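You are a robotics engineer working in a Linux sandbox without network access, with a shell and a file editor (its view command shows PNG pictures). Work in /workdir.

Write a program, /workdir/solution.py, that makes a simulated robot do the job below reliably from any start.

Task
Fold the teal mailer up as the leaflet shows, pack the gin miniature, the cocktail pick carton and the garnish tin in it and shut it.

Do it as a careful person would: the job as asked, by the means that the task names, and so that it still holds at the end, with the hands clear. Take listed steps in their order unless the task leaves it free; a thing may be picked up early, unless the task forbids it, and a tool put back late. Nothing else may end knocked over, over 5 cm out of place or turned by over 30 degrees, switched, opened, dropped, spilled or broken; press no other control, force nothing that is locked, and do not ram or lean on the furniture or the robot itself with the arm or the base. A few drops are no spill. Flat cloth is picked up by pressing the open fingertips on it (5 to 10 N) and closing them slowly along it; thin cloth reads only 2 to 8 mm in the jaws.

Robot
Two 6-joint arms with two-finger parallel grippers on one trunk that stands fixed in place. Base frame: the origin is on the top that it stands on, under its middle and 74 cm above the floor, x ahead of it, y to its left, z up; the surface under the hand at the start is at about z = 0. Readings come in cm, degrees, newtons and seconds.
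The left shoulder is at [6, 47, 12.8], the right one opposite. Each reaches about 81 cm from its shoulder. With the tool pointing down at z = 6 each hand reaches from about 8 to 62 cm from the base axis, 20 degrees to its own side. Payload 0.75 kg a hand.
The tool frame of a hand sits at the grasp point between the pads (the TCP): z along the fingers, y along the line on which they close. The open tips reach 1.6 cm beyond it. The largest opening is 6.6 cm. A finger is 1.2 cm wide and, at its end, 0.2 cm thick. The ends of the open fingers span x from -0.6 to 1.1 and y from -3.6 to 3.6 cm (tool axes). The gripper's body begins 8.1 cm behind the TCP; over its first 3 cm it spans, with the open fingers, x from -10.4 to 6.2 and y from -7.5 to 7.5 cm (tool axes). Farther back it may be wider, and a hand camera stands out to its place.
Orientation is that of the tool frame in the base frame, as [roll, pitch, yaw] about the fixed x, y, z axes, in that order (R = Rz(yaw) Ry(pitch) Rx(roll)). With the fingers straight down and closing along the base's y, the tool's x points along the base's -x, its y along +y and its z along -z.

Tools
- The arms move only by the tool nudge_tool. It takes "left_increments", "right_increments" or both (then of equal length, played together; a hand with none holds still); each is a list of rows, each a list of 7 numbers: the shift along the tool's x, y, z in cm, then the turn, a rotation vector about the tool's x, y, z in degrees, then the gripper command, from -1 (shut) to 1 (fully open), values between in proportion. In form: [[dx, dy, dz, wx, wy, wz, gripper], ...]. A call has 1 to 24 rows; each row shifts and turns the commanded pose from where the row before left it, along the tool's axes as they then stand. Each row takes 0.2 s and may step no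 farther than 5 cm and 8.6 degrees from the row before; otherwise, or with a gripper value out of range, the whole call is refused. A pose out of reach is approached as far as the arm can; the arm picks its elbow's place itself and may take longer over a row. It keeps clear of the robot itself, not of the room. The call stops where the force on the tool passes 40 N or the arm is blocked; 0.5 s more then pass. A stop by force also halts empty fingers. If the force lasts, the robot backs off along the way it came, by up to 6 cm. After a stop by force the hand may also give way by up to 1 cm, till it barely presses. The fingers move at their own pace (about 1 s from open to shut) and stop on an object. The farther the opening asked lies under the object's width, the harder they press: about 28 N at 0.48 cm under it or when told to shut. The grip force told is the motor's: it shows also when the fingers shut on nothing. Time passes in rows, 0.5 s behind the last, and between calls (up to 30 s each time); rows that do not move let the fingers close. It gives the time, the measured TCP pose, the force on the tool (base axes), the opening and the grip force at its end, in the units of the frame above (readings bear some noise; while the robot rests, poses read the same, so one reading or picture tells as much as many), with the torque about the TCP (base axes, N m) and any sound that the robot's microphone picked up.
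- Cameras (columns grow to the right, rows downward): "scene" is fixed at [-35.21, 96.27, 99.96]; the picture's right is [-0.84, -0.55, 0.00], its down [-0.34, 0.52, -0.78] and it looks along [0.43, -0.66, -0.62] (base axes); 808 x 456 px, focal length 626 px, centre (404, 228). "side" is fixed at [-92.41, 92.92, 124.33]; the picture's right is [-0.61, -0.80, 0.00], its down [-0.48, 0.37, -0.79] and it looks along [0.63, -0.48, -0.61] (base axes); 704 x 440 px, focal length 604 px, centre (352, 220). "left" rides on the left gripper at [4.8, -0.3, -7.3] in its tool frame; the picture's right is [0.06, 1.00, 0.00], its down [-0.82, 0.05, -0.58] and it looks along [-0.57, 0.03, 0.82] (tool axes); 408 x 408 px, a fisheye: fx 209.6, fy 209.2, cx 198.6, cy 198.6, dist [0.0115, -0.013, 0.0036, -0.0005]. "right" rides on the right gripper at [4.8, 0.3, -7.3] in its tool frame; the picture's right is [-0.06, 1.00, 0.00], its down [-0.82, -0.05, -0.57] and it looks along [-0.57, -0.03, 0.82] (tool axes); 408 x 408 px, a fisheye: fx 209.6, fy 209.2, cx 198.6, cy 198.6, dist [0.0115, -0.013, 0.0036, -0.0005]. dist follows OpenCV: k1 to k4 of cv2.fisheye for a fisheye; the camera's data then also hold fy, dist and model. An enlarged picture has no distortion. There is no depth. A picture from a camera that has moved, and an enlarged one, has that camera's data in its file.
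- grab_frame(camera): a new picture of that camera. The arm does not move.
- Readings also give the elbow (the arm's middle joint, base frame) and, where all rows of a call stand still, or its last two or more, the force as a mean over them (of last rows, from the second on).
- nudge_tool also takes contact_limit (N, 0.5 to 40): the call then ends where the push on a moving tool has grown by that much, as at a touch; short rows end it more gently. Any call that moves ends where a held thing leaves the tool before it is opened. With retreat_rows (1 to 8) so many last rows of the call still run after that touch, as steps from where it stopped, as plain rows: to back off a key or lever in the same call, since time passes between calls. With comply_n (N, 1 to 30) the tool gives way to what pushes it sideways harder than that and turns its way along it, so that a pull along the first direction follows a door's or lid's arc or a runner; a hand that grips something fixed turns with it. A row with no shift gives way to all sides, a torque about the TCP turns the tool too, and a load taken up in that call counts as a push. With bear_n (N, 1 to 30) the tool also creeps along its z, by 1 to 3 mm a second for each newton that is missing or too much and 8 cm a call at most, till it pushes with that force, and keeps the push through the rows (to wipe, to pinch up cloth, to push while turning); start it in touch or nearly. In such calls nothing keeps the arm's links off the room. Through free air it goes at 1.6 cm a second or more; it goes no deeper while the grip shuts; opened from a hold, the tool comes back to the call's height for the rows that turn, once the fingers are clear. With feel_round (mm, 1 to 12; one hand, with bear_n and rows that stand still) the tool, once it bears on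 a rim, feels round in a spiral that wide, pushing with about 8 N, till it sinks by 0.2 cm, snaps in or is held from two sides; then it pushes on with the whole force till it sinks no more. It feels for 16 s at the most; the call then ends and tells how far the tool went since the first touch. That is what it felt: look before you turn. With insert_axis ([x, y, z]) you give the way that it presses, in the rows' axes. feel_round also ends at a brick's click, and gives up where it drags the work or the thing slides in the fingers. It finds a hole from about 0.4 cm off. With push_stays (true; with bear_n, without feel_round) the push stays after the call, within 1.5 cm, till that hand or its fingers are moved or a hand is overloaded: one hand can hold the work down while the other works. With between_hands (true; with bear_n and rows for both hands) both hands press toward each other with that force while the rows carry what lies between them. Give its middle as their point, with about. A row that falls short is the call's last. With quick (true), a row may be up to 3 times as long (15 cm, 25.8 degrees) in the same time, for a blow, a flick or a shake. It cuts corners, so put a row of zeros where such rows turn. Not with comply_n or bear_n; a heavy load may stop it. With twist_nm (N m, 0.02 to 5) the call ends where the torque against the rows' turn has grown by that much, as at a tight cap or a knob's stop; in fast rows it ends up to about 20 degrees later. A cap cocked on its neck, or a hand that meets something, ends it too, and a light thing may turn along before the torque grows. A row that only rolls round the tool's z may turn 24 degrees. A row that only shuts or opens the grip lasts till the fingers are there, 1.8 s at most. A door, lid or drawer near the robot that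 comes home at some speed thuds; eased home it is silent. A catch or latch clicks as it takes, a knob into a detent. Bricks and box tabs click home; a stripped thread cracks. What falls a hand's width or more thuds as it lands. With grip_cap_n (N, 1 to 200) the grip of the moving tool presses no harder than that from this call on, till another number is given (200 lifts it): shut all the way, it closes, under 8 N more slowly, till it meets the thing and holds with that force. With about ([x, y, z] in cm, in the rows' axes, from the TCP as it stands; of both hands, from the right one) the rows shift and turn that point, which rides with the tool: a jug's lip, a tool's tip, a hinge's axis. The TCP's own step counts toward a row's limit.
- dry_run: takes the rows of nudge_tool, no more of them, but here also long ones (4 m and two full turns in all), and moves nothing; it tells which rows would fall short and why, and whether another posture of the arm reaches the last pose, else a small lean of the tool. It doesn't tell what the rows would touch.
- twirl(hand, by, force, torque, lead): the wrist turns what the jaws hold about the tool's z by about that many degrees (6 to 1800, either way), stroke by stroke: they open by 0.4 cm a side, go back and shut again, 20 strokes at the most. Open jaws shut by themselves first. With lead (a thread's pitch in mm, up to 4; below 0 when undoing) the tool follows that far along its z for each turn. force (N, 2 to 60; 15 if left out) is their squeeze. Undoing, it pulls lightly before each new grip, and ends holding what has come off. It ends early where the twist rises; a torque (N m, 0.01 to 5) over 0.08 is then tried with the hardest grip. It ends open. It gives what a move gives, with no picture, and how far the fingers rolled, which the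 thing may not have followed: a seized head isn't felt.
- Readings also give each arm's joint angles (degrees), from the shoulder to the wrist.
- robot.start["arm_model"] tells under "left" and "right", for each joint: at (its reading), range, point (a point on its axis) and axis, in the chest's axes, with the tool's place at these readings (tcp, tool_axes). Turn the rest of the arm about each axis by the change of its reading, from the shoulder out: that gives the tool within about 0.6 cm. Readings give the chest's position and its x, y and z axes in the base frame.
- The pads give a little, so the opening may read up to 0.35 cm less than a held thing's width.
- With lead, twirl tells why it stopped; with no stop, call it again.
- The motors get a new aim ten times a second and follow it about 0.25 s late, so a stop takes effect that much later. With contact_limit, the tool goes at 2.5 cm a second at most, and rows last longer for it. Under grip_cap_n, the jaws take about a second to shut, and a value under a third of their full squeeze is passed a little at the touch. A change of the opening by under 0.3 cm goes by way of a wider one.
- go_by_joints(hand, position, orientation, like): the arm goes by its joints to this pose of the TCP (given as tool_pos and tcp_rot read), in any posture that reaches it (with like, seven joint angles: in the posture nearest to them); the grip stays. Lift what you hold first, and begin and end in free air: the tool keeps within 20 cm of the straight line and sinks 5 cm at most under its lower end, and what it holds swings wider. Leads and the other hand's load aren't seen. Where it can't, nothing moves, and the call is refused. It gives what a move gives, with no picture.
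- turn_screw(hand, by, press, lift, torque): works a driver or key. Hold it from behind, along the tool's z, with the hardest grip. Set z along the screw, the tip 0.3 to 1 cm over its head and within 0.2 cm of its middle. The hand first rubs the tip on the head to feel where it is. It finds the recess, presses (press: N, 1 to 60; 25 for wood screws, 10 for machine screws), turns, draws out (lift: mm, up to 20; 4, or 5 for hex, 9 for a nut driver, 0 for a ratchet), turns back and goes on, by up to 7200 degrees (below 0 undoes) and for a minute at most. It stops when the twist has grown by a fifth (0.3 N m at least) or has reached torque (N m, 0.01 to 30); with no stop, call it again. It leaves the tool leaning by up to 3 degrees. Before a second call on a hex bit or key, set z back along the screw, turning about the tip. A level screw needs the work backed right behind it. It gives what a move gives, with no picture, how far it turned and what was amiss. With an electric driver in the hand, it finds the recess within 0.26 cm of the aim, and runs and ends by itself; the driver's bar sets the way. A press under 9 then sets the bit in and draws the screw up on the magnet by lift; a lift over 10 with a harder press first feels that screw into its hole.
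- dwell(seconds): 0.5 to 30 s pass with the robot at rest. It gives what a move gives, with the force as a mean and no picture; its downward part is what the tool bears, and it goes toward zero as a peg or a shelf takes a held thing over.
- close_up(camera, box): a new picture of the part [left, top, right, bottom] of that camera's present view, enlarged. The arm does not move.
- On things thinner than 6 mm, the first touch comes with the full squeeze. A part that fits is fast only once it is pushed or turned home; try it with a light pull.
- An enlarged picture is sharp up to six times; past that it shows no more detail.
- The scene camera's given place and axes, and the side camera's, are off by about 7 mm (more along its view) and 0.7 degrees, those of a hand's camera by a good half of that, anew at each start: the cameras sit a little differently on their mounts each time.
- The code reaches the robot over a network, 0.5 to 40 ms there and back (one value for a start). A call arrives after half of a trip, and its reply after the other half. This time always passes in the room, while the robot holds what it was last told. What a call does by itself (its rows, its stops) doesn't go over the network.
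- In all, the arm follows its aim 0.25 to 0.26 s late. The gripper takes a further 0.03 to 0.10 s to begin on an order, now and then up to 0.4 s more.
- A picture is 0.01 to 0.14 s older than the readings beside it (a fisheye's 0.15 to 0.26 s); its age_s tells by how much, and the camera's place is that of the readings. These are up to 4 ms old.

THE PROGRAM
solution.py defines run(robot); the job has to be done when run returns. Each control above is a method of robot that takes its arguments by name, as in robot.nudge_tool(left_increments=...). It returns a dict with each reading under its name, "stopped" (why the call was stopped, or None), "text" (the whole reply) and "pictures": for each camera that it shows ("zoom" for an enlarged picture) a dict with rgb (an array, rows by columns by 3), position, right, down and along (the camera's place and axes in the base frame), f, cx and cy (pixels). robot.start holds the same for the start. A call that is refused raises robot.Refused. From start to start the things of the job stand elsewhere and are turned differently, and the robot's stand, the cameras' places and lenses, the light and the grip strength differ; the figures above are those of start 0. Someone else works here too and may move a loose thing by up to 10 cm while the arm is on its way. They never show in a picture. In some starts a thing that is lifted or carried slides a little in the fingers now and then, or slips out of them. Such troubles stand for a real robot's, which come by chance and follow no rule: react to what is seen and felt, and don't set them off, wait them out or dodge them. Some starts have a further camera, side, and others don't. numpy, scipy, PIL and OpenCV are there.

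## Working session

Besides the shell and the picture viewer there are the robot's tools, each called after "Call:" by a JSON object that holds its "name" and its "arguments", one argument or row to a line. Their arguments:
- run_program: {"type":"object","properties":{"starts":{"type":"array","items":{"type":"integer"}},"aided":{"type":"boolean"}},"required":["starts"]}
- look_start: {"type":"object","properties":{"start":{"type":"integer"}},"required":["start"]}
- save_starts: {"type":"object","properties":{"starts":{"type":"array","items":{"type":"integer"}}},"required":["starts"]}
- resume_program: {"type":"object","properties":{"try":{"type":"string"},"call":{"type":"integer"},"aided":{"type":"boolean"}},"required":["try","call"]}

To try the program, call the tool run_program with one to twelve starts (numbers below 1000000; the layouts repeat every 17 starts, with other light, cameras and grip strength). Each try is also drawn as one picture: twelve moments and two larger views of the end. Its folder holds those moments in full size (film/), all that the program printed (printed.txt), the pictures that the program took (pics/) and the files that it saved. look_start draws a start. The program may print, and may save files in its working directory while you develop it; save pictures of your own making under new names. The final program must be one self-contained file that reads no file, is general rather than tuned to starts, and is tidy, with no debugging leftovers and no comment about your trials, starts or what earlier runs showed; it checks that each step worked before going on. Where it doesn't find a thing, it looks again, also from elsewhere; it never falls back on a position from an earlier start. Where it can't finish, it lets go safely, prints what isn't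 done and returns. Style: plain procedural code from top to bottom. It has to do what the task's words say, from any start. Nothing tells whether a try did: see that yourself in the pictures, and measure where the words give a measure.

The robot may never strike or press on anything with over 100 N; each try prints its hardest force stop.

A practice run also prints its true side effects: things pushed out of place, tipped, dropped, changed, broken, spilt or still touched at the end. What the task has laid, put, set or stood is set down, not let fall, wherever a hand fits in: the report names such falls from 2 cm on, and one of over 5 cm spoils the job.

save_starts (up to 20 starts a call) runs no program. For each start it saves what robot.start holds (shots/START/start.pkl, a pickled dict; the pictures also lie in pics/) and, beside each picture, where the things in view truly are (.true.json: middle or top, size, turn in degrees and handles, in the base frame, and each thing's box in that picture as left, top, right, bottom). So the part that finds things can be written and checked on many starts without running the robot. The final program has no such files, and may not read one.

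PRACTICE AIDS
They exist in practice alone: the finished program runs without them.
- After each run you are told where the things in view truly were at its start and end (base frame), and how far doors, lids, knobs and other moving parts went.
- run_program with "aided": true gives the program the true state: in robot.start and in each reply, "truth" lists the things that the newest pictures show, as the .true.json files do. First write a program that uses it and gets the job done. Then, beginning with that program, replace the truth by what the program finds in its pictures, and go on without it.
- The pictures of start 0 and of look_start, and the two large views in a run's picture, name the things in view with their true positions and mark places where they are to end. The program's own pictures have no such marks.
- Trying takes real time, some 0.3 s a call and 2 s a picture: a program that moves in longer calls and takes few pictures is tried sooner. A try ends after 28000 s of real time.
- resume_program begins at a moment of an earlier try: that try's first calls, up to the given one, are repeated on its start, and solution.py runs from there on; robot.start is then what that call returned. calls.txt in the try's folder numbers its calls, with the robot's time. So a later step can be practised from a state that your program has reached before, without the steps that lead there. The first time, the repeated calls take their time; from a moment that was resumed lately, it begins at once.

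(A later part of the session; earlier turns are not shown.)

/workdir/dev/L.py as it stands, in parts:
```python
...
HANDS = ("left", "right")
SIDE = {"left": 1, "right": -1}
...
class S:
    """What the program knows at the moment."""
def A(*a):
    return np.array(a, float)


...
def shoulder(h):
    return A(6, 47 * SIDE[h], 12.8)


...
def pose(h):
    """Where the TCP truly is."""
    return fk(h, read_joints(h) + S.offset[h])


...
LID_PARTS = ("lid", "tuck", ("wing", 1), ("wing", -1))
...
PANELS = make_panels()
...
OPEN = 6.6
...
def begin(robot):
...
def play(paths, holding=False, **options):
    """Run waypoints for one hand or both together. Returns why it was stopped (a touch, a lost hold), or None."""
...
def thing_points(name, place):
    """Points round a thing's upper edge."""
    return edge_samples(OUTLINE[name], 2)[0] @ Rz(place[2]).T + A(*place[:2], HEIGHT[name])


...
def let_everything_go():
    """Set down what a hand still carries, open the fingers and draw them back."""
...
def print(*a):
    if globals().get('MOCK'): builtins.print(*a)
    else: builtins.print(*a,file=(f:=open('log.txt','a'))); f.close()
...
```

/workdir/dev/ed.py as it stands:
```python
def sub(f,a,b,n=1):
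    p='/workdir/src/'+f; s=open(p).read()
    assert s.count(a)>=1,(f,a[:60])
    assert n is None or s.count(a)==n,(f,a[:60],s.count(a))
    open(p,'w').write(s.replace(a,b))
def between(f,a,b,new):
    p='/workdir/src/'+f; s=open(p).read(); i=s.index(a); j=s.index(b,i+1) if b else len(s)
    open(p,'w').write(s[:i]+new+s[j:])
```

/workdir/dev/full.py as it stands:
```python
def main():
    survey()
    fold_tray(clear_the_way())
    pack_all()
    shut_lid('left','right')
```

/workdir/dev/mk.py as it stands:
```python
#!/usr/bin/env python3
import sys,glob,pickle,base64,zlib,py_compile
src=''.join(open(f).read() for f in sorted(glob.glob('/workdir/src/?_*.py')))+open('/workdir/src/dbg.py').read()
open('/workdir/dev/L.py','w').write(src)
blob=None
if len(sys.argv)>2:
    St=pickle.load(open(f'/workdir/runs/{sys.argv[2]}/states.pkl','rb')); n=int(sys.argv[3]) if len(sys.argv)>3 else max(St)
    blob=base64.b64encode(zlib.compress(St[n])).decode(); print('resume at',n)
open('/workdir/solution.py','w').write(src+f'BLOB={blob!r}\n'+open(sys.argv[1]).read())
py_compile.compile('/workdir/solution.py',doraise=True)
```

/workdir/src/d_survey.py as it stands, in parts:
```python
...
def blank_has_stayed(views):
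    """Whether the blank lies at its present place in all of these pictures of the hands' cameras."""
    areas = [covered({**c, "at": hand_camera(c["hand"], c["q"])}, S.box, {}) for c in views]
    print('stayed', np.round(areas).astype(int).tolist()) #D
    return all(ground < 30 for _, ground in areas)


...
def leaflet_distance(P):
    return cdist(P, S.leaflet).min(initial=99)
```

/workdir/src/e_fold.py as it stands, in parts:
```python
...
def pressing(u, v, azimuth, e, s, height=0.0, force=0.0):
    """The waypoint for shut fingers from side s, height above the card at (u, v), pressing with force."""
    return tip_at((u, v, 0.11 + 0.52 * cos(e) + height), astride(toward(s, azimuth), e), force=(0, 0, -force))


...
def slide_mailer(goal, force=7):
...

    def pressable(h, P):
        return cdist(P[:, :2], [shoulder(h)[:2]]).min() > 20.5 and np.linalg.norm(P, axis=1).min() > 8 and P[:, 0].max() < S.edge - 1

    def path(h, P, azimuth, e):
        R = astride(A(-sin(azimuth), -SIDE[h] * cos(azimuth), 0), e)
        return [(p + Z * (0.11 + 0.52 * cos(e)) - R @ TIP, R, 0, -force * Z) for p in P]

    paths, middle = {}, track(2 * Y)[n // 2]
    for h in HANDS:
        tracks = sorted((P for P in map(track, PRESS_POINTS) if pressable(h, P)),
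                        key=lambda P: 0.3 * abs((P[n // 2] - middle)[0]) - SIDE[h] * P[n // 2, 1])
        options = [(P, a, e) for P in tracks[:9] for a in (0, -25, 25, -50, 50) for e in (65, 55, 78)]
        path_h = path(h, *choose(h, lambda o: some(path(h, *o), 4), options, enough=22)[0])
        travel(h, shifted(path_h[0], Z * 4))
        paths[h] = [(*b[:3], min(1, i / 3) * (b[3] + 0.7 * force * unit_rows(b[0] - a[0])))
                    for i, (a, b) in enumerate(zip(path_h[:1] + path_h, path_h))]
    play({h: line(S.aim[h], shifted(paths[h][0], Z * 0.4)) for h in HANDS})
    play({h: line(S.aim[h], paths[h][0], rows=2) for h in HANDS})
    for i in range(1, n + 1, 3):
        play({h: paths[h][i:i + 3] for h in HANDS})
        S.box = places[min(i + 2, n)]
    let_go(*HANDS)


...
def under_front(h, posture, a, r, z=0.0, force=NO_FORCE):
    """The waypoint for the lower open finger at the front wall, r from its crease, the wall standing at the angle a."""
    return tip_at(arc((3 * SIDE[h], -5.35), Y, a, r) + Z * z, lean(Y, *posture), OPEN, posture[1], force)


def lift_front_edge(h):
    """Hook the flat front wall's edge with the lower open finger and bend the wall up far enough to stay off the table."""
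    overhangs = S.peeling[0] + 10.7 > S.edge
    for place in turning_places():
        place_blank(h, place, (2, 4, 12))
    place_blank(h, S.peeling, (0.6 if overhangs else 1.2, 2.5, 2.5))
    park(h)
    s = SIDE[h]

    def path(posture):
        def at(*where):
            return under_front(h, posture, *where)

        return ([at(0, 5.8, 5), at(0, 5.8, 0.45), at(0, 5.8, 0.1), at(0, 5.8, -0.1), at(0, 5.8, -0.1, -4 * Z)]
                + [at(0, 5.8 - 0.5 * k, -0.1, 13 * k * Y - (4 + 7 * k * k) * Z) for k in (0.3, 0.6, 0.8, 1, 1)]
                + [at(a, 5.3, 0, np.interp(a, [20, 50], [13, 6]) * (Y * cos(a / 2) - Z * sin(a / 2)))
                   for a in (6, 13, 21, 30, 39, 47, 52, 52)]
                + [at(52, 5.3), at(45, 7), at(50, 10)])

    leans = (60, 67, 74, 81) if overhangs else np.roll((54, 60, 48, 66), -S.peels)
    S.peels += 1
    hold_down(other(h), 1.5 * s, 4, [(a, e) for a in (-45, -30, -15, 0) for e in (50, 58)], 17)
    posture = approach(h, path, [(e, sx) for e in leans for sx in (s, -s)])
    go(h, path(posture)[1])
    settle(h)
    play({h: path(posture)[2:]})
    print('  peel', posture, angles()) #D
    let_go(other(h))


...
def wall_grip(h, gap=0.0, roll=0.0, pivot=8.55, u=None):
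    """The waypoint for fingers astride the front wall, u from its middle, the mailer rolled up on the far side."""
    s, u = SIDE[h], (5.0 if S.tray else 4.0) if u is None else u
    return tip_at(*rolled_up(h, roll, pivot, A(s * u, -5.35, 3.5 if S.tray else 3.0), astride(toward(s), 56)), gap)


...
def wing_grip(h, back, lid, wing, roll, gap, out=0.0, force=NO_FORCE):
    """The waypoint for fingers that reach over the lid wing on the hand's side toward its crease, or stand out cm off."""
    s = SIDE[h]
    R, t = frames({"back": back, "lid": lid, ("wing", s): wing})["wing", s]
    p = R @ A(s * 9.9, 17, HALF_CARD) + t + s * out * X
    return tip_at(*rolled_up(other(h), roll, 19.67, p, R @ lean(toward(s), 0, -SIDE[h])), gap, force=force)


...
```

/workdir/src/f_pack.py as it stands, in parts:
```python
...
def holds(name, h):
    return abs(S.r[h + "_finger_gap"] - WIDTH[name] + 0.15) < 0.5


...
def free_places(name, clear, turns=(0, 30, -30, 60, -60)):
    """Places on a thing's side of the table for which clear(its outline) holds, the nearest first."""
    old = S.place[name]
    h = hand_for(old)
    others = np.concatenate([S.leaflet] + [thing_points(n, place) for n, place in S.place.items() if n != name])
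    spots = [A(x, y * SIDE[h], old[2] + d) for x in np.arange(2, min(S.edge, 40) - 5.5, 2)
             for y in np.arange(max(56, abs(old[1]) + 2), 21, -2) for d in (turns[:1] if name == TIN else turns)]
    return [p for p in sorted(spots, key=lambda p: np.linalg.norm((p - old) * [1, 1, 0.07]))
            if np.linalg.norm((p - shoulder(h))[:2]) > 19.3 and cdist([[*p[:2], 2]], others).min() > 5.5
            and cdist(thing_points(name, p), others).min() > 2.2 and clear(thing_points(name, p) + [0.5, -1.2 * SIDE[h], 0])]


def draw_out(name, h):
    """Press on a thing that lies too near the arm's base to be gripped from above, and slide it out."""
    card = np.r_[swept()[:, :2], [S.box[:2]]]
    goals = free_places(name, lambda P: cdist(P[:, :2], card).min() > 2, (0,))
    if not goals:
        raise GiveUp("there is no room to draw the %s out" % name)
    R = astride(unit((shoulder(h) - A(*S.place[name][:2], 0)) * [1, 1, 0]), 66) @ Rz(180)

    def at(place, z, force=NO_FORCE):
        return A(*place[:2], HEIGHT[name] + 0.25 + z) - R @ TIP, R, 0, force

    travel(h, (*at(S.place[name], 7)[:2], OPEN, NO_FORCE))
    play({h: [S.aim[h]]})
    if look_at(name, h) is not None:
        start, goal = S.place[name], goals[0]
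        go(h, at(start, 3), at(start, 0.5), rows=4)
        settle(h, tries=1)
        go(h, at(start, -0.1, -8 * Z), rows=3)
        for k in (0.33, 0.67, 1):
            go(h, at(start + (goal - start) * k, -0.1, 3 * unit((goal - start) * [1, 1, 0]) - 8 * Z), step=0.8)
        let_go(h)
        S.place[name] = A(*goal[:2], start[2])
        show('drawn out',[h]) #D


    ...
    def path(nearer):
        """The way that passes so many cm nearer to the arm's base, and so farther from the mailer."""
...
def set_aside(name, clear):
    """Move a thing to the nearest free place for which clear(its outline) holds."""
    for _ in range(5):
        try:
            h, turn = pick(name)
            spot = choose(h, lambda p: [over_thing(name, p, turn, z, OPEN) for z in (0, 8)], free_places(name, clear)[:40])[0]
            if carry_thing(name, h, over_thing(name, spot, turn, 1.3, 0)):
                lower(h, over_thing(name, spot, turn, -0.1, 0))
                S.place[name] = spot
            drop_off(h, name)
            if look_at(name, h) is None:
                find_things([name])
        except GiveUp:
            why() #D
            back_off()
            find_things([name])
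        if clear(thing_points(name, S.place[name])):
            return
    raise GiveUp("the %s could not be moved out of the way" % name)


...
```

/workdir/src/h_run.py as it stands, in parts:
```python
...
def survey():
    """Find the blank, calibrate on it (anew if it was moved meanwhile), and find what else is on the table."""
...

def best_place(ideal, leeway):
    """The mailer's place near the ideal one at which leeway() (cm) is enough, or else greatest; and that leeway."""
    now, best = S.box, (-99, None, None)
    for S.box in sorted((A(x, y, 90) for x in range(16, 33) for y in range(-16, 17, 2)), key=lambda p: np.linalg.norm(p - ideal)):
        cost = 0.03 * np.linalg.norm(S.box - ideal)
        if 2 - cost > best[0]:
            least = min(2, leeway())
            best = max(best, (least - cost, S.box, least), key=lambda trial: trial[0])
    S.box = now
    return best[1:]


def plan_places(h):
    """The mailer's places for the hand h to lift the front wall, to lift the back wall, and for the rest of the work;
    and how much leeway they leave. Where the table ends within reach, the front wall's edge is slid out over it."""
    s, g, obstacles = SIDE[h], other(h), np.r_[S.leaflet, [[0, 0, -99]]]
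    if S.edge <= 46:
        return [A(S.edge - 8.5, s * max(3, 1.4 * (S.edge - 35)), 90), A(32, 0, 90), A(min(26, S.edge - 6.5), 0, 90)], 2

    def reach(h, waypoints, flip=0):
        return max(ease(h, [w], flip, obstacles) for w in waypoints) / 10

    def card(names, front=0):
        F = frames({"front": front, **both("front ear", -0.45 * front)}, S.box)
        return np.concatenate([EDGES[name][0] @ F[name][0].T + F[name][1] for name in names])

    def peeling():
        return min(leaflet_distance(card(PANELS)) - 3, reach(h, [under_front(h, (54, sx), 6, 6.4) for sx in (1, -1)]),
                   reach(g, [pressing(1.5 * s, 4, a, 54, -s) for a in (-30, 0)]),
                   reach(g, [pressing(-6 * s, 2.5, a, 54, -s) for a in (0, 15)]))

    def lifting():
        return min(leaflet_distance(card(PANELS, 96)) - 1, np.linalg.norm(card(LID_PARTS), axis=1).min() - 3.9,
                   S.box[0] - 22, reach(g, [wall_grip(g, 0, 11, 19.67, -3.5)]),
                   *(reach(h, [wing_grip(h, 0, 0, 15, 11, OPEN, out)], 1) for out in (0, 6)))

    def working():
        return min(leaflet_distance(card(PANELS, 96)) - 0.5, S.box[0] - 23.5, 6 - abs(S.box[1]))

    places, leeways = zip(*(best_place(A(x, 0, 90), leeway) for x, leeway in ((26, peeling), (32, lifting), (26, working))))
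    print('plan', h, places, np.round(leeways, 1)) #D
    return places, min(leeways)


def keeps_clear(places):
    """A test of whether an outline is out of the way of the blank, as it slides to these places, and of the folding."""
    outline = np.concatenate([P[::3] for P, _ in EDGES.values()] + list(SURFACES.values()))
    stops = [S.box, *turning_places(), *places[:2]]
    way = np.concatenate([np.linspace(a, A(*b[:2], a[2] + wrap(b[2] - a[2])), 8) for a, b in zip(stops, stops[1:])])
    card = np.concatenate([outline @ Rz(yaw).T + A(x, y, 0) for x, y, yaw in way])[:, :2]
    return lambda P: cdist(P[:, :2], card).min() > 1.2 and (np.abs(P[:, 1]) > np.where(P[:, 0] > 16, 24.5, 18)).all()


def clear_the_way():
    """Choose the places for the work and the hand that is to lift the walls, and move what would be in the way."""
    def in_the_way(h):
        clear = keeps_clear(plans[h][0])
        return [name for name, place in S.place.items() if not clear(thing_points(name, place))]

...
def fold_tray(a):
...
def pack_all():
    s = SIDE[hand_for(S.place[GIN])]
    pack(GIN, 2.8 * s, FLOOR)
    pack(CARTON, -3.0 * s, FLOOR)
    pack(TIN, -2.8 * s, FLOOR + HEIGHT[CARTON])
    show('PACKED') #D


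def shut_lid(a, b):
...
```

```bash
cd /workdir; cat > /tmp/e6.py <<'EOF'
import sys; sys.path.insert(0,'/workdir/dev')
from ed import *
sub('d_survey.py','all(ground < 30 for _, ground in areas)','all(ground < 10 + 0.05 * card for card, ground in areas)')
sub('e_fold.py','np.roll((54, 60, 48, 66), -S.peels)','np.roll((62, 67, 58, 72), -S.peels)')
between('e_fold.py','    def pressable','    def path(h, P','''    def from_base(h, P):
        return cdist(P[:, :2], [shoulder(h)[:2]]).min()

    def pressable(h, P):
        return from_base(h, P) > 20.5 and np.linalg.norm(P, axis=1).min() > 8 and P[:, 0].max() < S.edge - 1

''')
sub('e_fold.py','''- SIDE[h] * P[n // 2, 1])''','''- SIDE[h] * P[n // 2, 1] + 2 * max(0, 28 - from_base(h, P)))''')
sub('e_fold.py','''    for i in range(1, n + 1, 3):
        play({h: paths[h][i:i + 3] for h in HANDS})
''','''    higher = {h: Z * 0.7 * max(0, (pose(h)[0] - S.aim[h][0])[2] - 0.1) for h in HANDS}
    print('  higher', [round(higher[h][2], 2) for h in HANDS], [round(S.r[h + "_ft_force"][2]) for h in HANDS]) #D
    for i in range(1, n + 1, 3):
        play({h: [(p + higher[h], *rest) for p, *rest in paths[h][i:i + 3]] for h in HANDS})
''')
between('h_run.py','def best_place','def plan_places','''def best_place(x, margins, yaws=(90,)):
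    """The mailer's place, near x straight ahead, at which all margins() (cm) are enough or else greatest; and their least."""
    now, ideal, best = S.box, A(x, 0, 90), (-99, None, None)
    places = [A(x, y, yaw) for x in range(16, 33) for y in range(-18, 19, 2) for yaw in yaws]
    for S.box in sorted(places, key=lambda p: np.linalg.norm(p - ideal)):
        cost, least = 0.02 * np.linalg.norm(S.box - ideal), 2
        for margin_here in margins():
            least = min(least, margin_here)
            if least - cost <= best[0]:
                break
        else:
            best = (least - cost, S.box, least)
    S.box = now
    return best[1:]


''')
between('h_run.py','    def peeling():',"    print('plan'",'''    def peeling():
        yield leaflet_distance(card(PANELS)) - 3
        yield reach(h, [under_front(h, (62, sx), 6, 6.4) for sx in (1, -1)]) - 0.5
        yield reach(g, [pressing(1.5 * s, 4, a, 54, -s) for a in (-30, 0)])
        yield reach(g, [pressing(-6 * s, 2.5, a, 54, -s) for a in (0, 15)])

    def lifting():
        yield S.box[0] - 22
        yield np.linalg.norm(card(LID_PARTS), axis=1).min() - 4.8
        yield leaflet_distance(card(PANELS, 96))
        yield reach(g, [wall_grip(g, 0, 11, 19.67, -3.5)])
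        yield from (reach(h, [wing_grip(h, 0, 0, 15, 11, OPEN, out)], 1) + 0.5 for out in (0, 6))

    def working():
        yield min(S.box[0] - 23.5, 6 - abs(S.box[1]))
        yield leaflet_distance(card(PANELS, 96)) - 0.5

    places, leeways = zip(best_place(26, peeling), best_place(32, lifting, range(80, 101, 5)), best_place(26, working))
''')
sub('h_run.py','''    """A test of whether an outline is out of the way of the blank, as it slides to these places, and of the folding."""''',
'''    """A measure of how far (cm) an outline is out of the way of the blank, as it slides to these places, and of the folding."""''')
sub('h_run.py','''    return lambda P: cdist(P[:, :2], card).min() > 1.2 and (np.abs(P[:, 1]) > np.where(P[:, 0] > 16, 24.5, 18)).all()''',
'''    return lambda P: min(cdist(P[:, :2], card).min() - 1.2, (np.abs(P[:, 1]) - np.interp(P[:, 0], (13, 16), (18, 24.5))).min())''')
sub('h_run.py','if not clear(thing_points(name, place))]','if clear(thing_points(name, place)) < 0]')
sub('f_pack.py','''for which clear(its outline) holds, the nearest first.''','''at which clear(its outline) leaves a margin, the nearest first.''')
sub('f_pack.py','clear(thing_points(name, p) + [0.5, -1.2 * SIDE[h], 0])]','clear(thing_points(name, p)) > 1.3]')
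sub('f_pack.py','lambda P: cdist(P[:, :2], card).min() > 2, (0,))','lambda P: cdist(P[:, :2], card).min() - 1.5, (0,))')
sub('f_pack.py','''for which clear(its outline) holds."""''','''at which clear(its outline) is above zero."""''')
sub('f_pack.py','''        if clear(thing_points(name, S.place[name])):''','''        if clear(thing_points(name, S.place[name])) > 0:''')
EOF
python3 /tmp/e6.py; python3 dev/mk.py dev/full.py; time N=4 dev/mockall.sh 0 1 2 3 4 5 6 7 8 9 10 11 12 13 14 15 16
```

```text
== 0: plan left (array([23.,  4., 90.]), array([32., -8., 95.]), array([26.,  0., 90.])) [2 2 2]
plan right (array([24., -4., 90.]), array([31., 12., 90.]), array([26.,  0., 90.])) [2 2 2]
lifter right [24. -4. 90.] [31. 12. 90.] [26.  0. 90.] []
mock ok t= 920 calls 600
== 1: plan left (array([20.,  8., 90.]), array([ 29., -10.,  95.]), array([26.,  0., 90.])) [2.  1.5 2. ]
plan right (array([19., -8., 90.]), array([ 28.,  18., 100.]), array([26.,  0., 90.])) [2.  1.8 2. ]
lifter right [19. -8. 90.] [ 28.  18. 100.] [26.  0. 90.] ['gin miniature', 'cocktail pick carton']
mock ok t= 1055 calls 689
== 2: lifter left [28.7   3.08 90.  ] [32.  0. 90.] [26.  0. 90.] ['garnish tin']
mock ok t= 789 calls 532
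== 3: lifter left [28.7   3.08 90.  ] [32.  0. 90.] [26.  0. 90.] []
mock ok t= 769 calls 512
== 4: lifter left [33.7  10.08 90.  ] [32.  0. 90.] [26.  0. 90.] ['gin miniature', 'cocktail pick carton']
mock ok t= 815 calls 556
== 5: lifter left [28.7   3.08 90.  ] [32.  0. 90.] [26.  0. 90.] ['gin miniature']
mock ok t= 787 calls 529
== 6: lifter left [28.7   3.08 90.  ] [32.  0. 90.] [26.  0. 90.] ['cocktail pick carton']
mock ok t= 778 calls 520
== 7: lifter left [33.7  10.08 90.  ] [32.  0. 90.] [26.  0. 90.] ['gin miniature', 'garnish tin']
mock ok t= 809 calls 549
== 8: lifter left [33.7  10.08 90.  ] [32.  0. 90.] [26.  0. 90.] ['gin miniature']
mock ok t= 838 calls 565
== 9: lifter right [28.7  -3.08 90.  ] [32.  0. 90.] [26.  0. 90.] ['gin miniature', 'cocktail pick carton']
mock ok t= 810 calls 547
== 10: lifter left [28.7   3.08 90.  ] [32.  0. 90.] [26.  0. 90.] ['gin miniature']
mock ok t= 788 calls 531
== 11: lifter right [23.5 -3.  90. ] [32.  0. 90.] [25.5  0.  90. ] ['garnish tin']
mock ok t= 785 calls 528
== 12: lifter right [23.5 -3.  90. ] [32.  0. 90.] [25.5  0.  90. ] ['cocktail pick carton']
mock ok t= 800 calls 538
== 13: lifter left [28.7   3.08 90.  ] [32.  0. 90.] [26.  0. 90.] []
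mock ok t= 768 calls 511
== 14: lifter left [28.7   3.08 90.  ] [32.  0. 90.] [26.  0. 90.] ['gin miniature']
mock ok t= 792 calls 532
== 15: lifter left [28.7   3.08 90.  ] [32.  0. 90.] [26.  0. 90.] ['gin miniature']
mock ok t= 828 calls 549
== 16: lifter left [28.7   3.08 90.  ] [32.  0. 90.] [26.  0. 90.] ['cocktail pick carton']
mock ok t= 774 calls 519
real	3m5.639s
user	5m59.430s
sys	0m0.942s
```

```bash
cd /workdir; cat >> src/h_run.py <<'EOF'


def run(robot):
    begin(robot)
    left_to_do = ["folding the tray", "packing the three things", "shutting the lid"]
    try:
        survey()
        fold_tray(clear_the_way())
        left_to_do.pop(0)
        pack_all()
        left_to_do.pop(0)
        shut_lid("left", "right")
        print("The mailer is folded, packed and shut.")
    except (GiveUp, robot.Refused) as trouble:
        let_everything_go()
        print("Stopped: %s. Not done: %s." % (trouble, ", ".join(left_to_do)))
EOF
python3 dev/mk.py dev/full.py
```

```text
(no output)
```

Call:
{"name": "run_program", "arguments": {
  "starts": [1003,1004,1020,1021,1015,1017,1018,1005,1010,1014],
  "aided": true
}}

```text
start 1003: the program ran to its end; ended at 1065 s after 663 calls; force stops 2, the hardest at 40 N; side effects: none; picture: runs/071_start1003/film.png
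truly, at the start (base frame, cm): teal mailer middle [15.7, -13.0, 0.1], turned -91.0 degrees; gin miniature middle [1.9, 22.0, 1.0], turned -172.0 degrees; teal mailer inside top [16.1, -13.0, 0.2], turned -91.0 degrees; cocktail pick carton middle [25.9, -45.3, 0.9], turned -161.0 degrees; garnish tin middle [25.8, -33.7, 0.9], turned -36.0 degrees; teal mailer right lid wing middle [31.7, -23.0, 0.1], turned to 0.0 degrees (shut 90.0, open 0.0); teal mailer right back ear middle [23.4, -23.8, 0.1], turned to 0.0 degrees (shut 90.0, open 0.0); teal mailer right inner wall middle [15.4, -30.1, 0.1], turned to 0.0 degrees (shut 90.0, open 0.0); teal mailer right wall top middle [15.5, -27.3, 0.1], turned to 0.0 degrees (shut 90.0, open 0.0); teal mailer right outer wall middle [15.5, -24.3, 0.1], turned to -0.0 degrees (shut 90.0, open 0.0); teal mailer tuck flap middle [39.3, -13.4, 0.1], turned to -0.0 degrees (shut 90.0, open 0.0); teal mailer lid middle [31.7, -13.3, 0.1], turned to -0.0 degrees (shut 90.0, open 0.0); teal mailer back wall middle [23.7, -13.1, 0.1], turned to -0.0 degrees (shut 90.0, open 0.0)
truly, at the end (base frame, cm): teal mailer middle [26.9, 0.1, 0.1], turned 90.0 degrees; gin miniature middle [26.9, 2.9, 1.2], turned -88.0 degrees; teal mailer left wall top middle [27.0, -8.3, 5.5], turned to 87.7 degrees (shut 90.0, open 0.0); teal mailer right wall top middle [26.8, 8.5, 5.5], turned to 88.6 degrees (shut 90.0, open 0.0); teal mailer left outer wall middle [27.0, -8.5, 2.8], turned to 89.5 degrees (shut 90.0, open 0.0); teal mailer left inner wall middle [27.0, -8.0, 2.9], turned to 91.5 degrees (shut 90.0, open 0.0); teal mailer right outer wall middle [26.8, 8.7, 2.8], turned to 89.5 degrees (shut 90.0, open 0.0); teal mailer right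 lid wing middle [26.6, 7.7, 3.3], turned to 92.8 degrees (shut 90.0, open 0.0); teal mailer right inner wall middle [26.8, 8.2, 2.9], turned to 90.7 degrees (shut 90.0, open 0.0); teal mailer left front ear middle [30.1, -8.3, 2.7], turned to 89.5 degrees (shut 90.0, open 0.0); teal mailer right front ear middle [29.9, 8.5, 2.7], turned to 89.5 degrees (shut 90.0, open 0.0); teal mailer lid middle [26.5, 0.1, 5.3], turned to 95.0 degrees (shut 90.0, open 0.0); teal mailer back wall middle [21.4, 0.0, 2.8], turned to 87.2 degrees (shut 90.0, open 0.0); teal mailer tuck flap middle [31.9, 0.1, 2.7], turned to 84.1 degrees (shut 90.0, open 0.0); teal mailer front wall middle [32.3, 0.1, 2.8], turned to 88.7 degrees (shut 90.0, open 0.0)
truly, parts that move: teal mailer right lid wing turns from 90 (shut) to 0 (open) degrees: 0 at the start, 0 to 163 on the way, 92.8 at the end; teal mailer right back ear turns from 90 (shut) to 0 (open) degrees: 0 at the start, -47.2 to 171.9 on the way, 89.4 at the end; teal mailer right inner wall turns from 90 (shut) to 0 (open) degrees: 0 at the start, 0 to 100.2 on the way, 90.7 at the end; teal mailer right wall top turns from 90 (shut) to 0 (open) degrees: 0 at the start, -0.3 to 89.3 on the way, 88.6 at the end; teal mailer right outer wall turns from 90 (shut) to 0 (open) degrees: -0 at the start, -0 to 90.6 on the way, 89.5 at the end; teal mailer tuck flap turns from 90 (shut) to 0 (open) degrees: -0 at the start, -3.6 to 116.3 on the way, 84.1 at the end; teal mailer lid turns from 90 (shut) to 0 (open) degrees: -0 at the start, -93.4 to 95.1 on the way, 95 at the end; teal mailer back wall turns from 90 (shut) to 0 (open) degrees: -0 at the start, -0.3 to 168 on the way, 87.2 at the end

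start 1004: the program ran to its end; ended at 1039 s after 634 calls; force stops 1, the hardest at 40 N; side effects: none; picture: runs/071_start1004/film.png
truly, at the start (base frame, cm): teal mailer middle [10.6, -20.3, 0.1], turned -71.0 degrees; gin miniature middle [2.7, 14.6, 1.0], turned -138.0 degrees; teal mailer inside top [11.0, -20.2, 0.2], turned -71.0 degrees; cocktail pick carton middle [23.4, -37.0, 1.0], turned 16.0 degrees; garnish tin middle [23.6, -52.0, 0.9], turned 48.0 degrees; teal mailer right lid wing middle [29.0, -24.2, 0.1], turned to 0.0 degrees (shut 90.0, open 0.0); leaflet middle [50.4, -20.1, 13.3], turned -74.0 degrees; teal mailer right back ear middle [21.5, -27.8, 0.1], turned to 0.0 degrees (shut 90.0, open 0.0); teal mailer right inner wall middle [16.2, -36.4, 0.1], turned to 0.0 degrees (shut 90.0, open 0.0); teal mailer right wall top middle [15.3, -33.7, 0.1], turned to -0.0 degrees (shut 90.0, open 0.0); teal mailer right outer wall middle [14.3, -31.0, 0.1], turned to -0.0 degrees (shut 90.0, open 0.0); teal mailer lid middle [25.7, -15.0, 0.1], turned to -0.0 degrees (shut 90.0, open 0.0); teal mailer back wall middle [18.2, -17.6, 0.1], turned to -0.0 degrees (shut 90.0, open 0.0); teal mailer tuck flap middle [32.9, -12.5, 0.1], turned to -0.0 degrees (shut 90.0, open 0.0); teal mailer right front ear middle [6.6, -33.0, 0.1], turned to -0.0 degrees (shut 90.0, open 0.0); teal mailer front wall middle [3.0, -22.9, 0.1], turned to -0.0 degrees (shut 90.0, open 0.0)
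truly, at the end (base frame, cm): teal mailer middle [26.1, 0.3, 0.1], turned 89.0 degrees; gin miniature middle [26.8, 3.3, 1.2], turned -92.0 degrees; teal mailer inside top [25.7, 0.3, 0.2], turned 89.0 degrees; cocktail pick carton middle [26.5, -3.0, 1.1], turned 0.0 degrees; garnish tin middle [23.6, -52.0, 0.9], turned 48.0 degrees; teal mailer right lid wing middle [16.4, 10.2, 8.9], turned to 0.5 degrees (shut 90.0, open 0.0); teal mailer left lid wing middle [16.1, -9.3, 8.9], turned to 1.2 degrees (shut 90.0, open 0.0); teal mailer right wall top middle [26.2, 8.7, 5.5], turned to 88.1 degrees (shut 90.0, open 0.0); teal mailer left wall top middle [26.0, -8.1, 5.5], turned to 88.0 degrees (shut 90.0, open 0.0); teal mailer right outer wall middle [26.2, 8.9, 2.8], turned to 89.5 degrees (shut 90.0, open 0.0); teal mailer right inner wall middle [26.2, 8.4, 2.9], turned to 91.5 degrees (shut 90.0, open 0.0); teal mailer left outer wall middle [26.0, -8.3, 2.8], turned to 89.5 degrees (shut 90.0, open 0.0); leaflet middle [50.8, -20.0, 13.3], turned -75.0 degrees; teal mailer left inner wall middle [26.0, -7.8, 2.9], turned to 92.3 degrees (shut 90.0, open 0.0); teal mailer tuck flap middle [10.4, 0.5, 13.6], turned to 0.4 degrees (shut 90.0, open 0.0); teal mailer lid middle [16.4, 0.4, 8.8], turned to -48.1 degrees (shut 90.0, open 0.0)
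truly, parts that move: teal mailer right lid wing turns from 90 (shut) to 0 (open) degrees: 0 at the start, 0 to 0.6 on the way, 0.5 at the end; teal mailer right back ear turns from 90 (shut) to 0 (open) degrees: 0 at the start, -45.8 to 165.9 on the way, 89.4 at the end; teal mailer right inner wall turns from 90 (shut) to 0 (open) degrees: 0 at the start, 0 to 107.6 on the way, 91.5 at the end; teal mailer right wall top turns from 90 (shut) to 0 (open) degrees: -0 at the start, -0.7 to 96.2 on the way, 88.1 at the end; teal mailer right outer wall turns from 90 (shut) to 0 (open) degrees: -0 at the start, -0.1 to 90.6 on the way, 89.5 at the end; teal mailer lid turns from 90 (shut) to 0 (open) degrees: -0 at the start, -90.4 to 5.6 on the way, -48.1 at the end; teal mailer back wall turns from 90 (shut) to 0 (open) degrees: -0 at the start, -0.2 to 166.7 on the way, 87 at the end; teal mailer tuck flap turns from 90 (shut) to 0 (open) degrees: -0 at the start, -0 to 0.6 on the way, 0.4 at the end
GiveUp('the mailer is not to be seen') ['pack_all', 'pack', 'back_off', 'locate']

start 1020: the program ran to its end; ended at 1034 s after 650 calls; force stops 1, the hardest at 40 N; side effects: none; picture: runs/071_start1020/film.png
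truly, at the start (base frame, cm): teal mailer middle [15.7, -13.0, 0.1], turned -91.0 degrees; gin miniature middle [1.9, 22.0, 1.0], turned -172.0 degrees; teal mailer inside top [16.1, -13.0, 0.2], turned -91.0 degrees; cocktail pick carton middle [25.9, -45.3, 0.9], turned -161.0 degrees; garnish tin middle [25.8, -33.7, 0.9], turned -36.0 degrees; teal mailer right lid wing middle [31.7, -23.0, 0.1], turned to 0.0 degrees (shut 90.0, open 0.0); teal mailer right back ear middle [23.4, -23.8, 0.1], turned to 0.0 degrees (shut 90.0, open 0.0); teal mailer right inner wall middle [15.4, -30.1, 0.1], turned to 0.0 degrees (shut 90.0, open 0.0); teal mailer right wall top middle [15.5, -27.3, 0.1], turned to 0.0 degrees (shut 90.0, open 0.0); teal mailer right outer wall middle [15.5, -24.3, 0.1], turned to -0.0 degrees (shut 90.0, open 0.0); teal mailer lid middle [31.7, -13.2, 0.1], turned to -0.0 degrees (shut 90.0, open 0.0); teal mailer back wall middle [23.7, -13.1, 0.1], turned to -0.0 degrees (shut 90.0, open 0.0); teal mailer tuck flap middle [39.3, -13.4, 0.1], turned to -0.0 degrees (shut 90.0, open 0.0); teal mailer right front ear middle [7.6, -23.6, 0.1], turned to -0.0 degrees (shut 90.0, open 0.0); teal mailer left lid wing middle [32.0, -3.5, 0.1], turned to 0.0 degrees (shut 90.0, open 0.0); teal mailer front wall middle [7.7, -12.9, 0.1], turned to 0.0 degrees (shut 90.0, open 0.0)
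truly, at the end (base frame, cm): teal mailer middle [25.7, 0.3, 0.1], turned 89.0 degrees; gin miniature middle [26.4, 3.2, 1.2], turned -91.0 degrees; teal mailer inside top [25.3, 0.3, 0.2], turned 89.0 degrees; cocktail pick carton middle [25.8, -2.7, 1.1], turned 180.0 degrees; garnish tin middle [25.4, -2.6, 2.8], turned -66.0 degrees; teal mailer right lid wing middle [19.7, 7.9, 11.2], turned to 94.9 degrees (shut 90.0, open 0.0); teal mailer left lid wing middle [19.4, -7.1, 11.2], turned to 98.6 degrees (shut 90.0, open 0.0); teal mailer left wall top middle [25.5, -8.1, 5.5], turned to 88.1 degrees (shut 90.0, open 0.0); teal mailer right wall top middle [25.8, 8.6, 5.5], turned to 87.4 degrees (shut 90.0, open 0.0); teal mailer tuck flap middle [14.5, 0.4, 17.1], turned to 0.1 degrees (shut 90.0, open 0.0); teal mailer left outer wall middle [25.5, -8.3, 2.8], turned to 89.5 degrees (shut 90.0, open 0.0); teal mailer right outer wall middle [25.8, 8.9, 2.8], turned to 89.5 degrees (shut 90.0, open 0.0); teal mailer left inner wall middle [25.5, -7.8, 2.9], turned to 91.3 degrees (shut 90.0, open 0.0); teal mailer right inner wall middle [25.8, 8.3, 2.9], turned to 91.8 degrees (shut 90.0, open 0.0); teal mailer lid middle [17.8, 0.4, 10.2], turned to -22.8 degrees (shut 90.0, open 0.0); teal mailer back wall middle [20.2, 0.3, 2.8], turned to 87.4 degrees (shut 90.0, open 0.0)
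truly, parts that move: teal mailer right lid wing turns from 90 (shut) to 0 (open) degrees: 0 at the start, 0 to 165 on the way, 94.9 at the end; teal mailer right back ear turns from 90 (shut) to 0 (open) degrees: 0 at the start, -47.2 to 169.5 on the way, 89.4 at the end; teal mailer right inner wall turns from 90 (shut) to 0 (open) degrees: 0 at the start, 0 to 107.3 on the way, 91.8 at the end; teal mailer right wall top turns from 90 (shut) to 0 (open) degrees: 0 at the start, -0.4 to 88.5 on the way, 87.4 at the end; teal mailer right outer wall turns from 90 (shut) to 0 (open) degrees: -0 at the start, -0.1 to 90.6 on the way, 89.5 at the end; teal mailer lid turns from 90 (shut) to 0 (open) degrees: -0 at the start, -93.4 to 16.8 on the way, -22.8 at the end; teal mailer back wall turns from 90 (shut) to 0 (open) degrees: -0 at the start, -0.3 to 168.1 on the way, 87.4 at the end; teal mailer tuck flap turns from 90 (shut) to 0 (open) degrees: -0 at the start, -0 to 0.5 on the way, 0.1 at the end
GiveUp('the mailer is not to be seen') ['shut_lid', 'persist', 'back_off', 'locate']

start 1021: the program ran to its end; ended at 1116 s after 676 calls; force stops 0; side effects: none; picture: runs/071_start1021/film.png
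truly, at the start (base frame, cm): teal mailer middle [10.6, -20.3, 0.1], turned -71.0 degrees; gin miniature middle [2.7, 14.6, 1.0], turned -138.0 degrees; teal mailer inside top [11.0, -20.2, 0.2], turned -71.0 degrees; cocktail pick carton middle [23.4, -37.0, 1.0], turned 16.0 degrees; garnish tin middle [23.6, -52.0, 0.9], turned 48.0 degrees; teal mailer left lid wing middle [22.6, -5.8, 0.1], turned to 0.0 degrees (shut 90.0, open 0.0); teal mailer tuck flap middle [32.9, -12.5, 0.1], turned to -0.0 degrees (shut 90.0, open 0.0); teal mailer lid middle [25.7, -15.0, 0.1], turned to -0.0 degrees (shut 90.0, open 0.0); teal mailer left back ear middle [14.5, -7.6, 0.1], turned to 0.0 degrees (shut 90.0, open 0.0); teal mailer back wall middle [18.2, -17.6, 0.1], turned to -0.0 degrees (shut 90.0, open 0.0); leaflet middle [50.4, -20.1, 13.3], turned -74.0 degrees; teal mailer right lid wing middle [29.0, -24.2, 0.1], turned to 0.0 degrees (shut 90.0, open 0.0); teal mailer left outer wall middle [6.9, -9.6, 0.1], turned to -0.0 degrees (shut 90.0, open 0.0); teal mailer left wall top middle [5.9, -6.9, 0.1], turned to 0.0 degrees (shut 90.0, open 0.0); teal mailer left inner wall middle [5.0, -4.1, 0.1], turned to 0.0 degrees (shut 90.0, open 0.0); teal mailer right back ear middle [21.5, -27.8, 0.1], turned to 0.0 degrees (shut 90.0, open 0.0)
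truly, at the end (base frame, cm): teal mailer middle [27.0, 0.9, 0.1], turned 91.0 degrees; gin miniature middle [27.4, 4.0, 1.2], turned -89.0 degrees; teal mailer right wall top middle [26.8, 9.3, 5.5], turned to 88.7 degrees (shut 90.0, open 0.0); teal mailer left wall top middle [27.2, -7.5, 5.5], turned to 88.2 degrees (shut 90.0, open 0.0); teal mailer right outer wall middle [26.8, 9.5, 2.8], turned to 89.5 degrees (shut 90.0, open 0.0); teal mailer right lid wing middle [27.0, 8.5, 3.3], turned to 94.2 degrees (shut 90.0, open 0.0); teal mailer right inner wall middle [26.8, 9.0, 2.9], turned to 90.5 degrees (shut 90.0, open 0.0); teal mailer right front ear middle [29.9, 9.3, 2.7], turned to 89.5 degrees (shut 90.0, open 0.0); teal mailer left outer wall middle [27.2, -7.7, 2.8], turned to 89.5 degrees (shut 90.0, open 0.0); teal mailer left inner wall middle [27.2, -7.2, 2.9], turned to 91.0 degrees (shut 90.0, open 0.0); leaflet middle [51.8, -20.3, 13.3], turned -77.0 degrees; teal mailer lid middle [27.0, 0.9, 5.3], turned to 90.8 degrees (shut 90.0, open 0.0); teal mailer back wall middle [21.7, 0.8, 2.8], turned to 91.4 degrees (shut 90.0, open 0.0); teal mailer front wall middle [32.4, 1.0, 2.8], turned to 88.6 degrees (shut 90.0, open 0.0); teal mailer tuck flap middle [32.2, 1.0, 2.7], turned to 88.7 degrees (shut 90.0, open 0.0)
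truly, parts that move: teal mailer left lid wing turns from 90 (shut) to 0 (open) degrees: 0 at the start, -0.1 to 164.7 on the way, 95 at the end; teal mailer tuck flap turns from 90 (shut) to 0 (open) degrees: -0 at the start, -4.1 to 113.4 on the way, 88.7 at the end; teal mailer lid turns from 90 (shut) to 0 (open) degrees: -0 at the start, -92.1 to 90.9 on the way, 90.8 at the end; teal mailer left back ear turns from 90 (shut) to 0 (open) degrees: 0 at the start, -47.2 to 169.7 on the way, 89.4 at the end; teal mailer back wall turns from 90 (shut) to 0 (open) degrees: -0 at the start, -0.1 to 167.9 on the way, 91.4 at the end; teal mailer right lid wing turns from 90 (shut) to 0 (open) degrees: 0 at the start, -5.3 to 164.9 on the way, 94.2 at the end; teal mailer left outer wall turns from 90 (shut) to 0 (open) degrees: -0 at the start, -0.5 to 90.6 on the way, 89.5 at the end; teal mailer left wall top turns from 90 (shut) to 0 (open) degrees: 0 at the start, -0.4 to 88.9 on the way, 88.2 at the end

start 1015: the program ran to its end; ended at 891 s after 563 calls; force stops 0; side effects: none; picture: runs/071_start1015/film.png
truly, at the start (base frame, cm): teal mailer middle [18.4, -3.7, 0.1], turned 109.0 degrees; gin miniature middle [4.1, -30.8, 1.0], turned -63.0 degrees; teal mailer inside top [18.0, -3.8, 0.2], turned 109.0 degrees; cocktail pick carton middle [25.3, 19.9, 0.9], turned 121.0 degrees; garnish tin middle [7.9, 32.2, 0.9], turned -118.0 degrees; teal mailer left front ear middle [29.3, -11.3, 0.1], turned to -0.0 degrees (shut 90.0, open 0.0); teal mailer left wall top middle [23.0, -17.2, 0.1], turned to 0.0 degrees (shut 90.0, open 0.0); teal mailer left outer wall middle [22.0, -14.4, 0.1], turned to -0.0 degrees (shut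 90.0, open 0.0); teal mailer left inner wall middle [23.9, -19.9, 0.1], turned to 0.0 degrees (shut 90.0, open 0.0); teal mailer front wall middle [26.0, -1.1, 0.1], turned to 0.0 degrees (shut 90.0, open 0.0); teal mailer left back ear middle [14.3, -16.3, 0.1], turned to 0.0 degrees (shut 90.0, open 0.0); teal mailer right front ear middle [22.4, 8.9, 0.1], turned to -0.0 degrees (shut 90.0, open 0.0); teal mailer back wall middle [10.8, -6.3, 0.1], turned to -0.0 degrees (shut 90.0, open 0.0); teal mailer right inner wall middle [12.9, 12.5, 0.1], turned to 0.0 degrees (shut 90.0, open 0.0); teal mailer right wall top middle [13.8, 9.8, 0.1], turned to 0.0 degrees (shut 90.0, open 0.0); teal mailer right outer wall middle [14.8, 7.0, 0.1], turned to -0.0 degrees (shut 90.0, open 0.0)
truly, at the end (base frame, cm): teal mailer middle [26.0, 0.4, 0.1], turned 87.0 degrees; gin miniature middle [25.7, -2.3, 1.2], turned -90.0 degrees; teal mailer inside top [25.6, 0.4, 0.2], turned 87.0 degrees; cocktail pick carton middle [25.7, 3.6, 1.1], turned 178.0 degrees; garnish tin middle [25.5, 3.5, 2.8], turned -60.0 degrees; teal mailer left wall top middle [25.6, -8.0, 5.5], turned to 87.9 degrees (shut 90.0, open 0.0); teal mailer right wall top middle [26.4, 8.8, 5.5], turned to 89.9 degrees (shut 90.0, open 0.0); teal mailer left outer wall middle [25.6, -8.2, 2.8], turned to 89.5 degrees (shut 90.0, open 0.0); teal mailer left inner wall middle [25.6, -7.7, 2.9], turned to 91.3 degrees (shut 90.0, open 0.0); teal mailer right outer wall middle [26.4, 9.0, 2.8], turned to 89.5 degrees (shut 90.0, open 0.0); teal mailer left front ear middle [28.7, -8.1, 2.6], turned to 89.5 degrees (shut 90.0, open 0.0); teal mailer right lid wing middle [26.1, 8.0, 3.3], turned to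 94.7 degrees (shut 90.0, open 0.0); teal mailer right inner wall middle [26.4, 8.5, 2.9], turned to 89.3 degrees (shut 90.0, open 0.0); teal mailer right front ear middle [29.4, 8.6, 2.6], turned to 89.5 degrees (shut 90.0, open 0.0); teal mailer lid middle [25.7, 0.4, 5.3], turned to 94.7 degrees (shut 90.0, open 0.0); teal mailer back wall middle [20.5, 0.7, 2.8], turned to 87.6 degrees (shut 90.0, open 0.0)
truly, parts that move: teal mailer left front ear turns from 90 (shut) to 0 (open) degrees: -0 at the start, -73.3 to 168.6 on the way, 89.5 at the end; teal mailer left wall top turns from 90 (shut) to 0 (open) degrees: 0 at the start, -0.3 to 92.7 on the way, 87.9 at the end; teal mailer left outer wall turns from 90 (shut) to 0 (open) degrees: -0 at the start, -0 to 90.5 on the way, 89.5 at the end; teal mailer left inner wall turns from 90 (shut) to 0 (open) degrees: 0 at the start, 0 to 107.9 on the way, 91.3 at the end; teal mailer front wall turns from 90 (shut) to 0 (open) degrees: 0 at the start, 0 to 161.9 on the way, 89.9 at the end; teal mailer left back ear turns from 90 (shut) to 0 (open) degrees: 0 at the start, -81.9 to 168.7 on the way, 89.4 at the end; teal mailer right front ear turns from 90 (shut) to 0 (open) degrees: -0 at the start, -73.3 to 172 on the way, 89.5 at the end; teal mailer back wall turns from 90 (shut) to 0 (open) degrees: -0 at the start, -0.6 to 168 on the way, 87.6 at the end

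start 1017: the program ran to its end; ended at 956 s after 596 calls; force stops 2, the hardest at 40 N; side effects: none; picture: runs/071_start1017/film.png
truly, at the start (base frame, cm): teal mailer middle [24.7, 5.0, 0.1], turned 60.0 degrees; gin miniature middle [17.7, -25.8, 1.0], turned 13.0 degrees; teal mailer inside top [24.4, 5.2, 0.2], turned 60.0 degrees; cocktail pick carton middle [27.1, 38.0, 0.9], turned -133.0 degrees; garnish tin middle [13.5, 35.1, 0.9], turned -170.0 degrees; teal mailer front wall middle [31.7, 1.0, 0.1], turned to 0.0 degrees (shut 90.0, open 0.0); teal mailer left front ear middle [26.2, -8.2, 0.1], turned to -0.0 degrees (shut 90.0, open 0.0); teal mailer left outer wall middle [19.0, -4.7, 0.1], turned to -0.0 degrees (shut 90.0, open 0.0); teal mailer left wall top middle [17.6, -7.3, 0.1], turned to 0.0 degrees (shut 90.0, open 0.0); teal mailer right front ear middle [36.9, 10.3, 0.1], turned to -0.0 degrees (shut 90.0, open 0.0); teal mailer back wall middle [17.8, 9.1, 0.1], turned to -0.0 degrees (shut 90.0, open 0.0); teal mailer left inner wall middle [16.1, -9.8, 0.1], turned to 0.0 degrees (shut 90.0, open 0.0); teal mailer right outer wall middle [30.4, 14.8, 0.1], turned to -0.0 degrees (shut 90.0, open 0.0); teal mailer left back ear middle [12.5, -0.2, 0.1], turned to 0.0 degrees (shut 90.0, open 0.0); teal mailer right wall top middle [31.9, 17.3, 0.1], turned to 0.0 degrees (shut 90.0, open 0.0); teal mailer right back ear middle [23.3, 18.2, 0.1], turned to 0.0 degrees (shut 90.0, open 0.0)
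truly, at the end (base frame, cm): teal mailer middle [27.2, 0.1, 0.1], turned 89.0 degrees; gin miniature middle [26.9, -2.7, 1.2], turned -91.0 degrees; cocktail pick carton middle [26.8, 3.0, 1.1], turned -3.0 degrees; garnish tin middle [27.0, 2.9, 2.8], turned -111.0 degrees; teal mailer left wall top middle [26.9, -8.3, 5.5], turned to 87.5 degrees (shut 90.0, open 0.0); teal mailer right wall top middle [27.4, 8.4, 5.5], turned to 87.6 degrees (shut 90.0, open 0.0); teal mailer left outer wall middle [26.9, -8.5, 2.8], turned to 89.5 degrees (shut 90.0, open 0.0); teal mailer left inner wall middle [26.9, -8.0, 2.9], turned to 91.7 degrees (shut 90.0, open 0.0); teal mailer right outer wall middle [27.4, 8.7, 2.8], turned to 89.5 degrees (shut 90.0, open 0.0); teal mailer right lid wing middle [27.1, 7.7, 3.3], turned to 93.5 degrees (shut 90.0, open 0.0); teal mailer right inner wall middle [27.4, 8.1, 2.9], turned to 91.7 degrees (shut 90.0, open 0.0); teal mailer left front ear middle [30.0, -8.4, 2.6], turned to 89.5 degrees (shut 90.0, open 0.0); teal mailer lid middle [26.8, 0.1, 5.3], turned to 95.0 degrees (shut 90.0, open 0.0); teal mailer back wall middle [21.7, 0.2, 2.8], turned to 87.3 degrees (shut 90.0, open 0.0); teal mailer tuck flap middle [32.1, -0.1, 2.7], turned to 84.2 degrees (shut 90.0, open 0.0); teal mailer front wall middle [32.5, -0.1, 2.8], turned to 90.0 degrees (shut 90.0, open 0.0)
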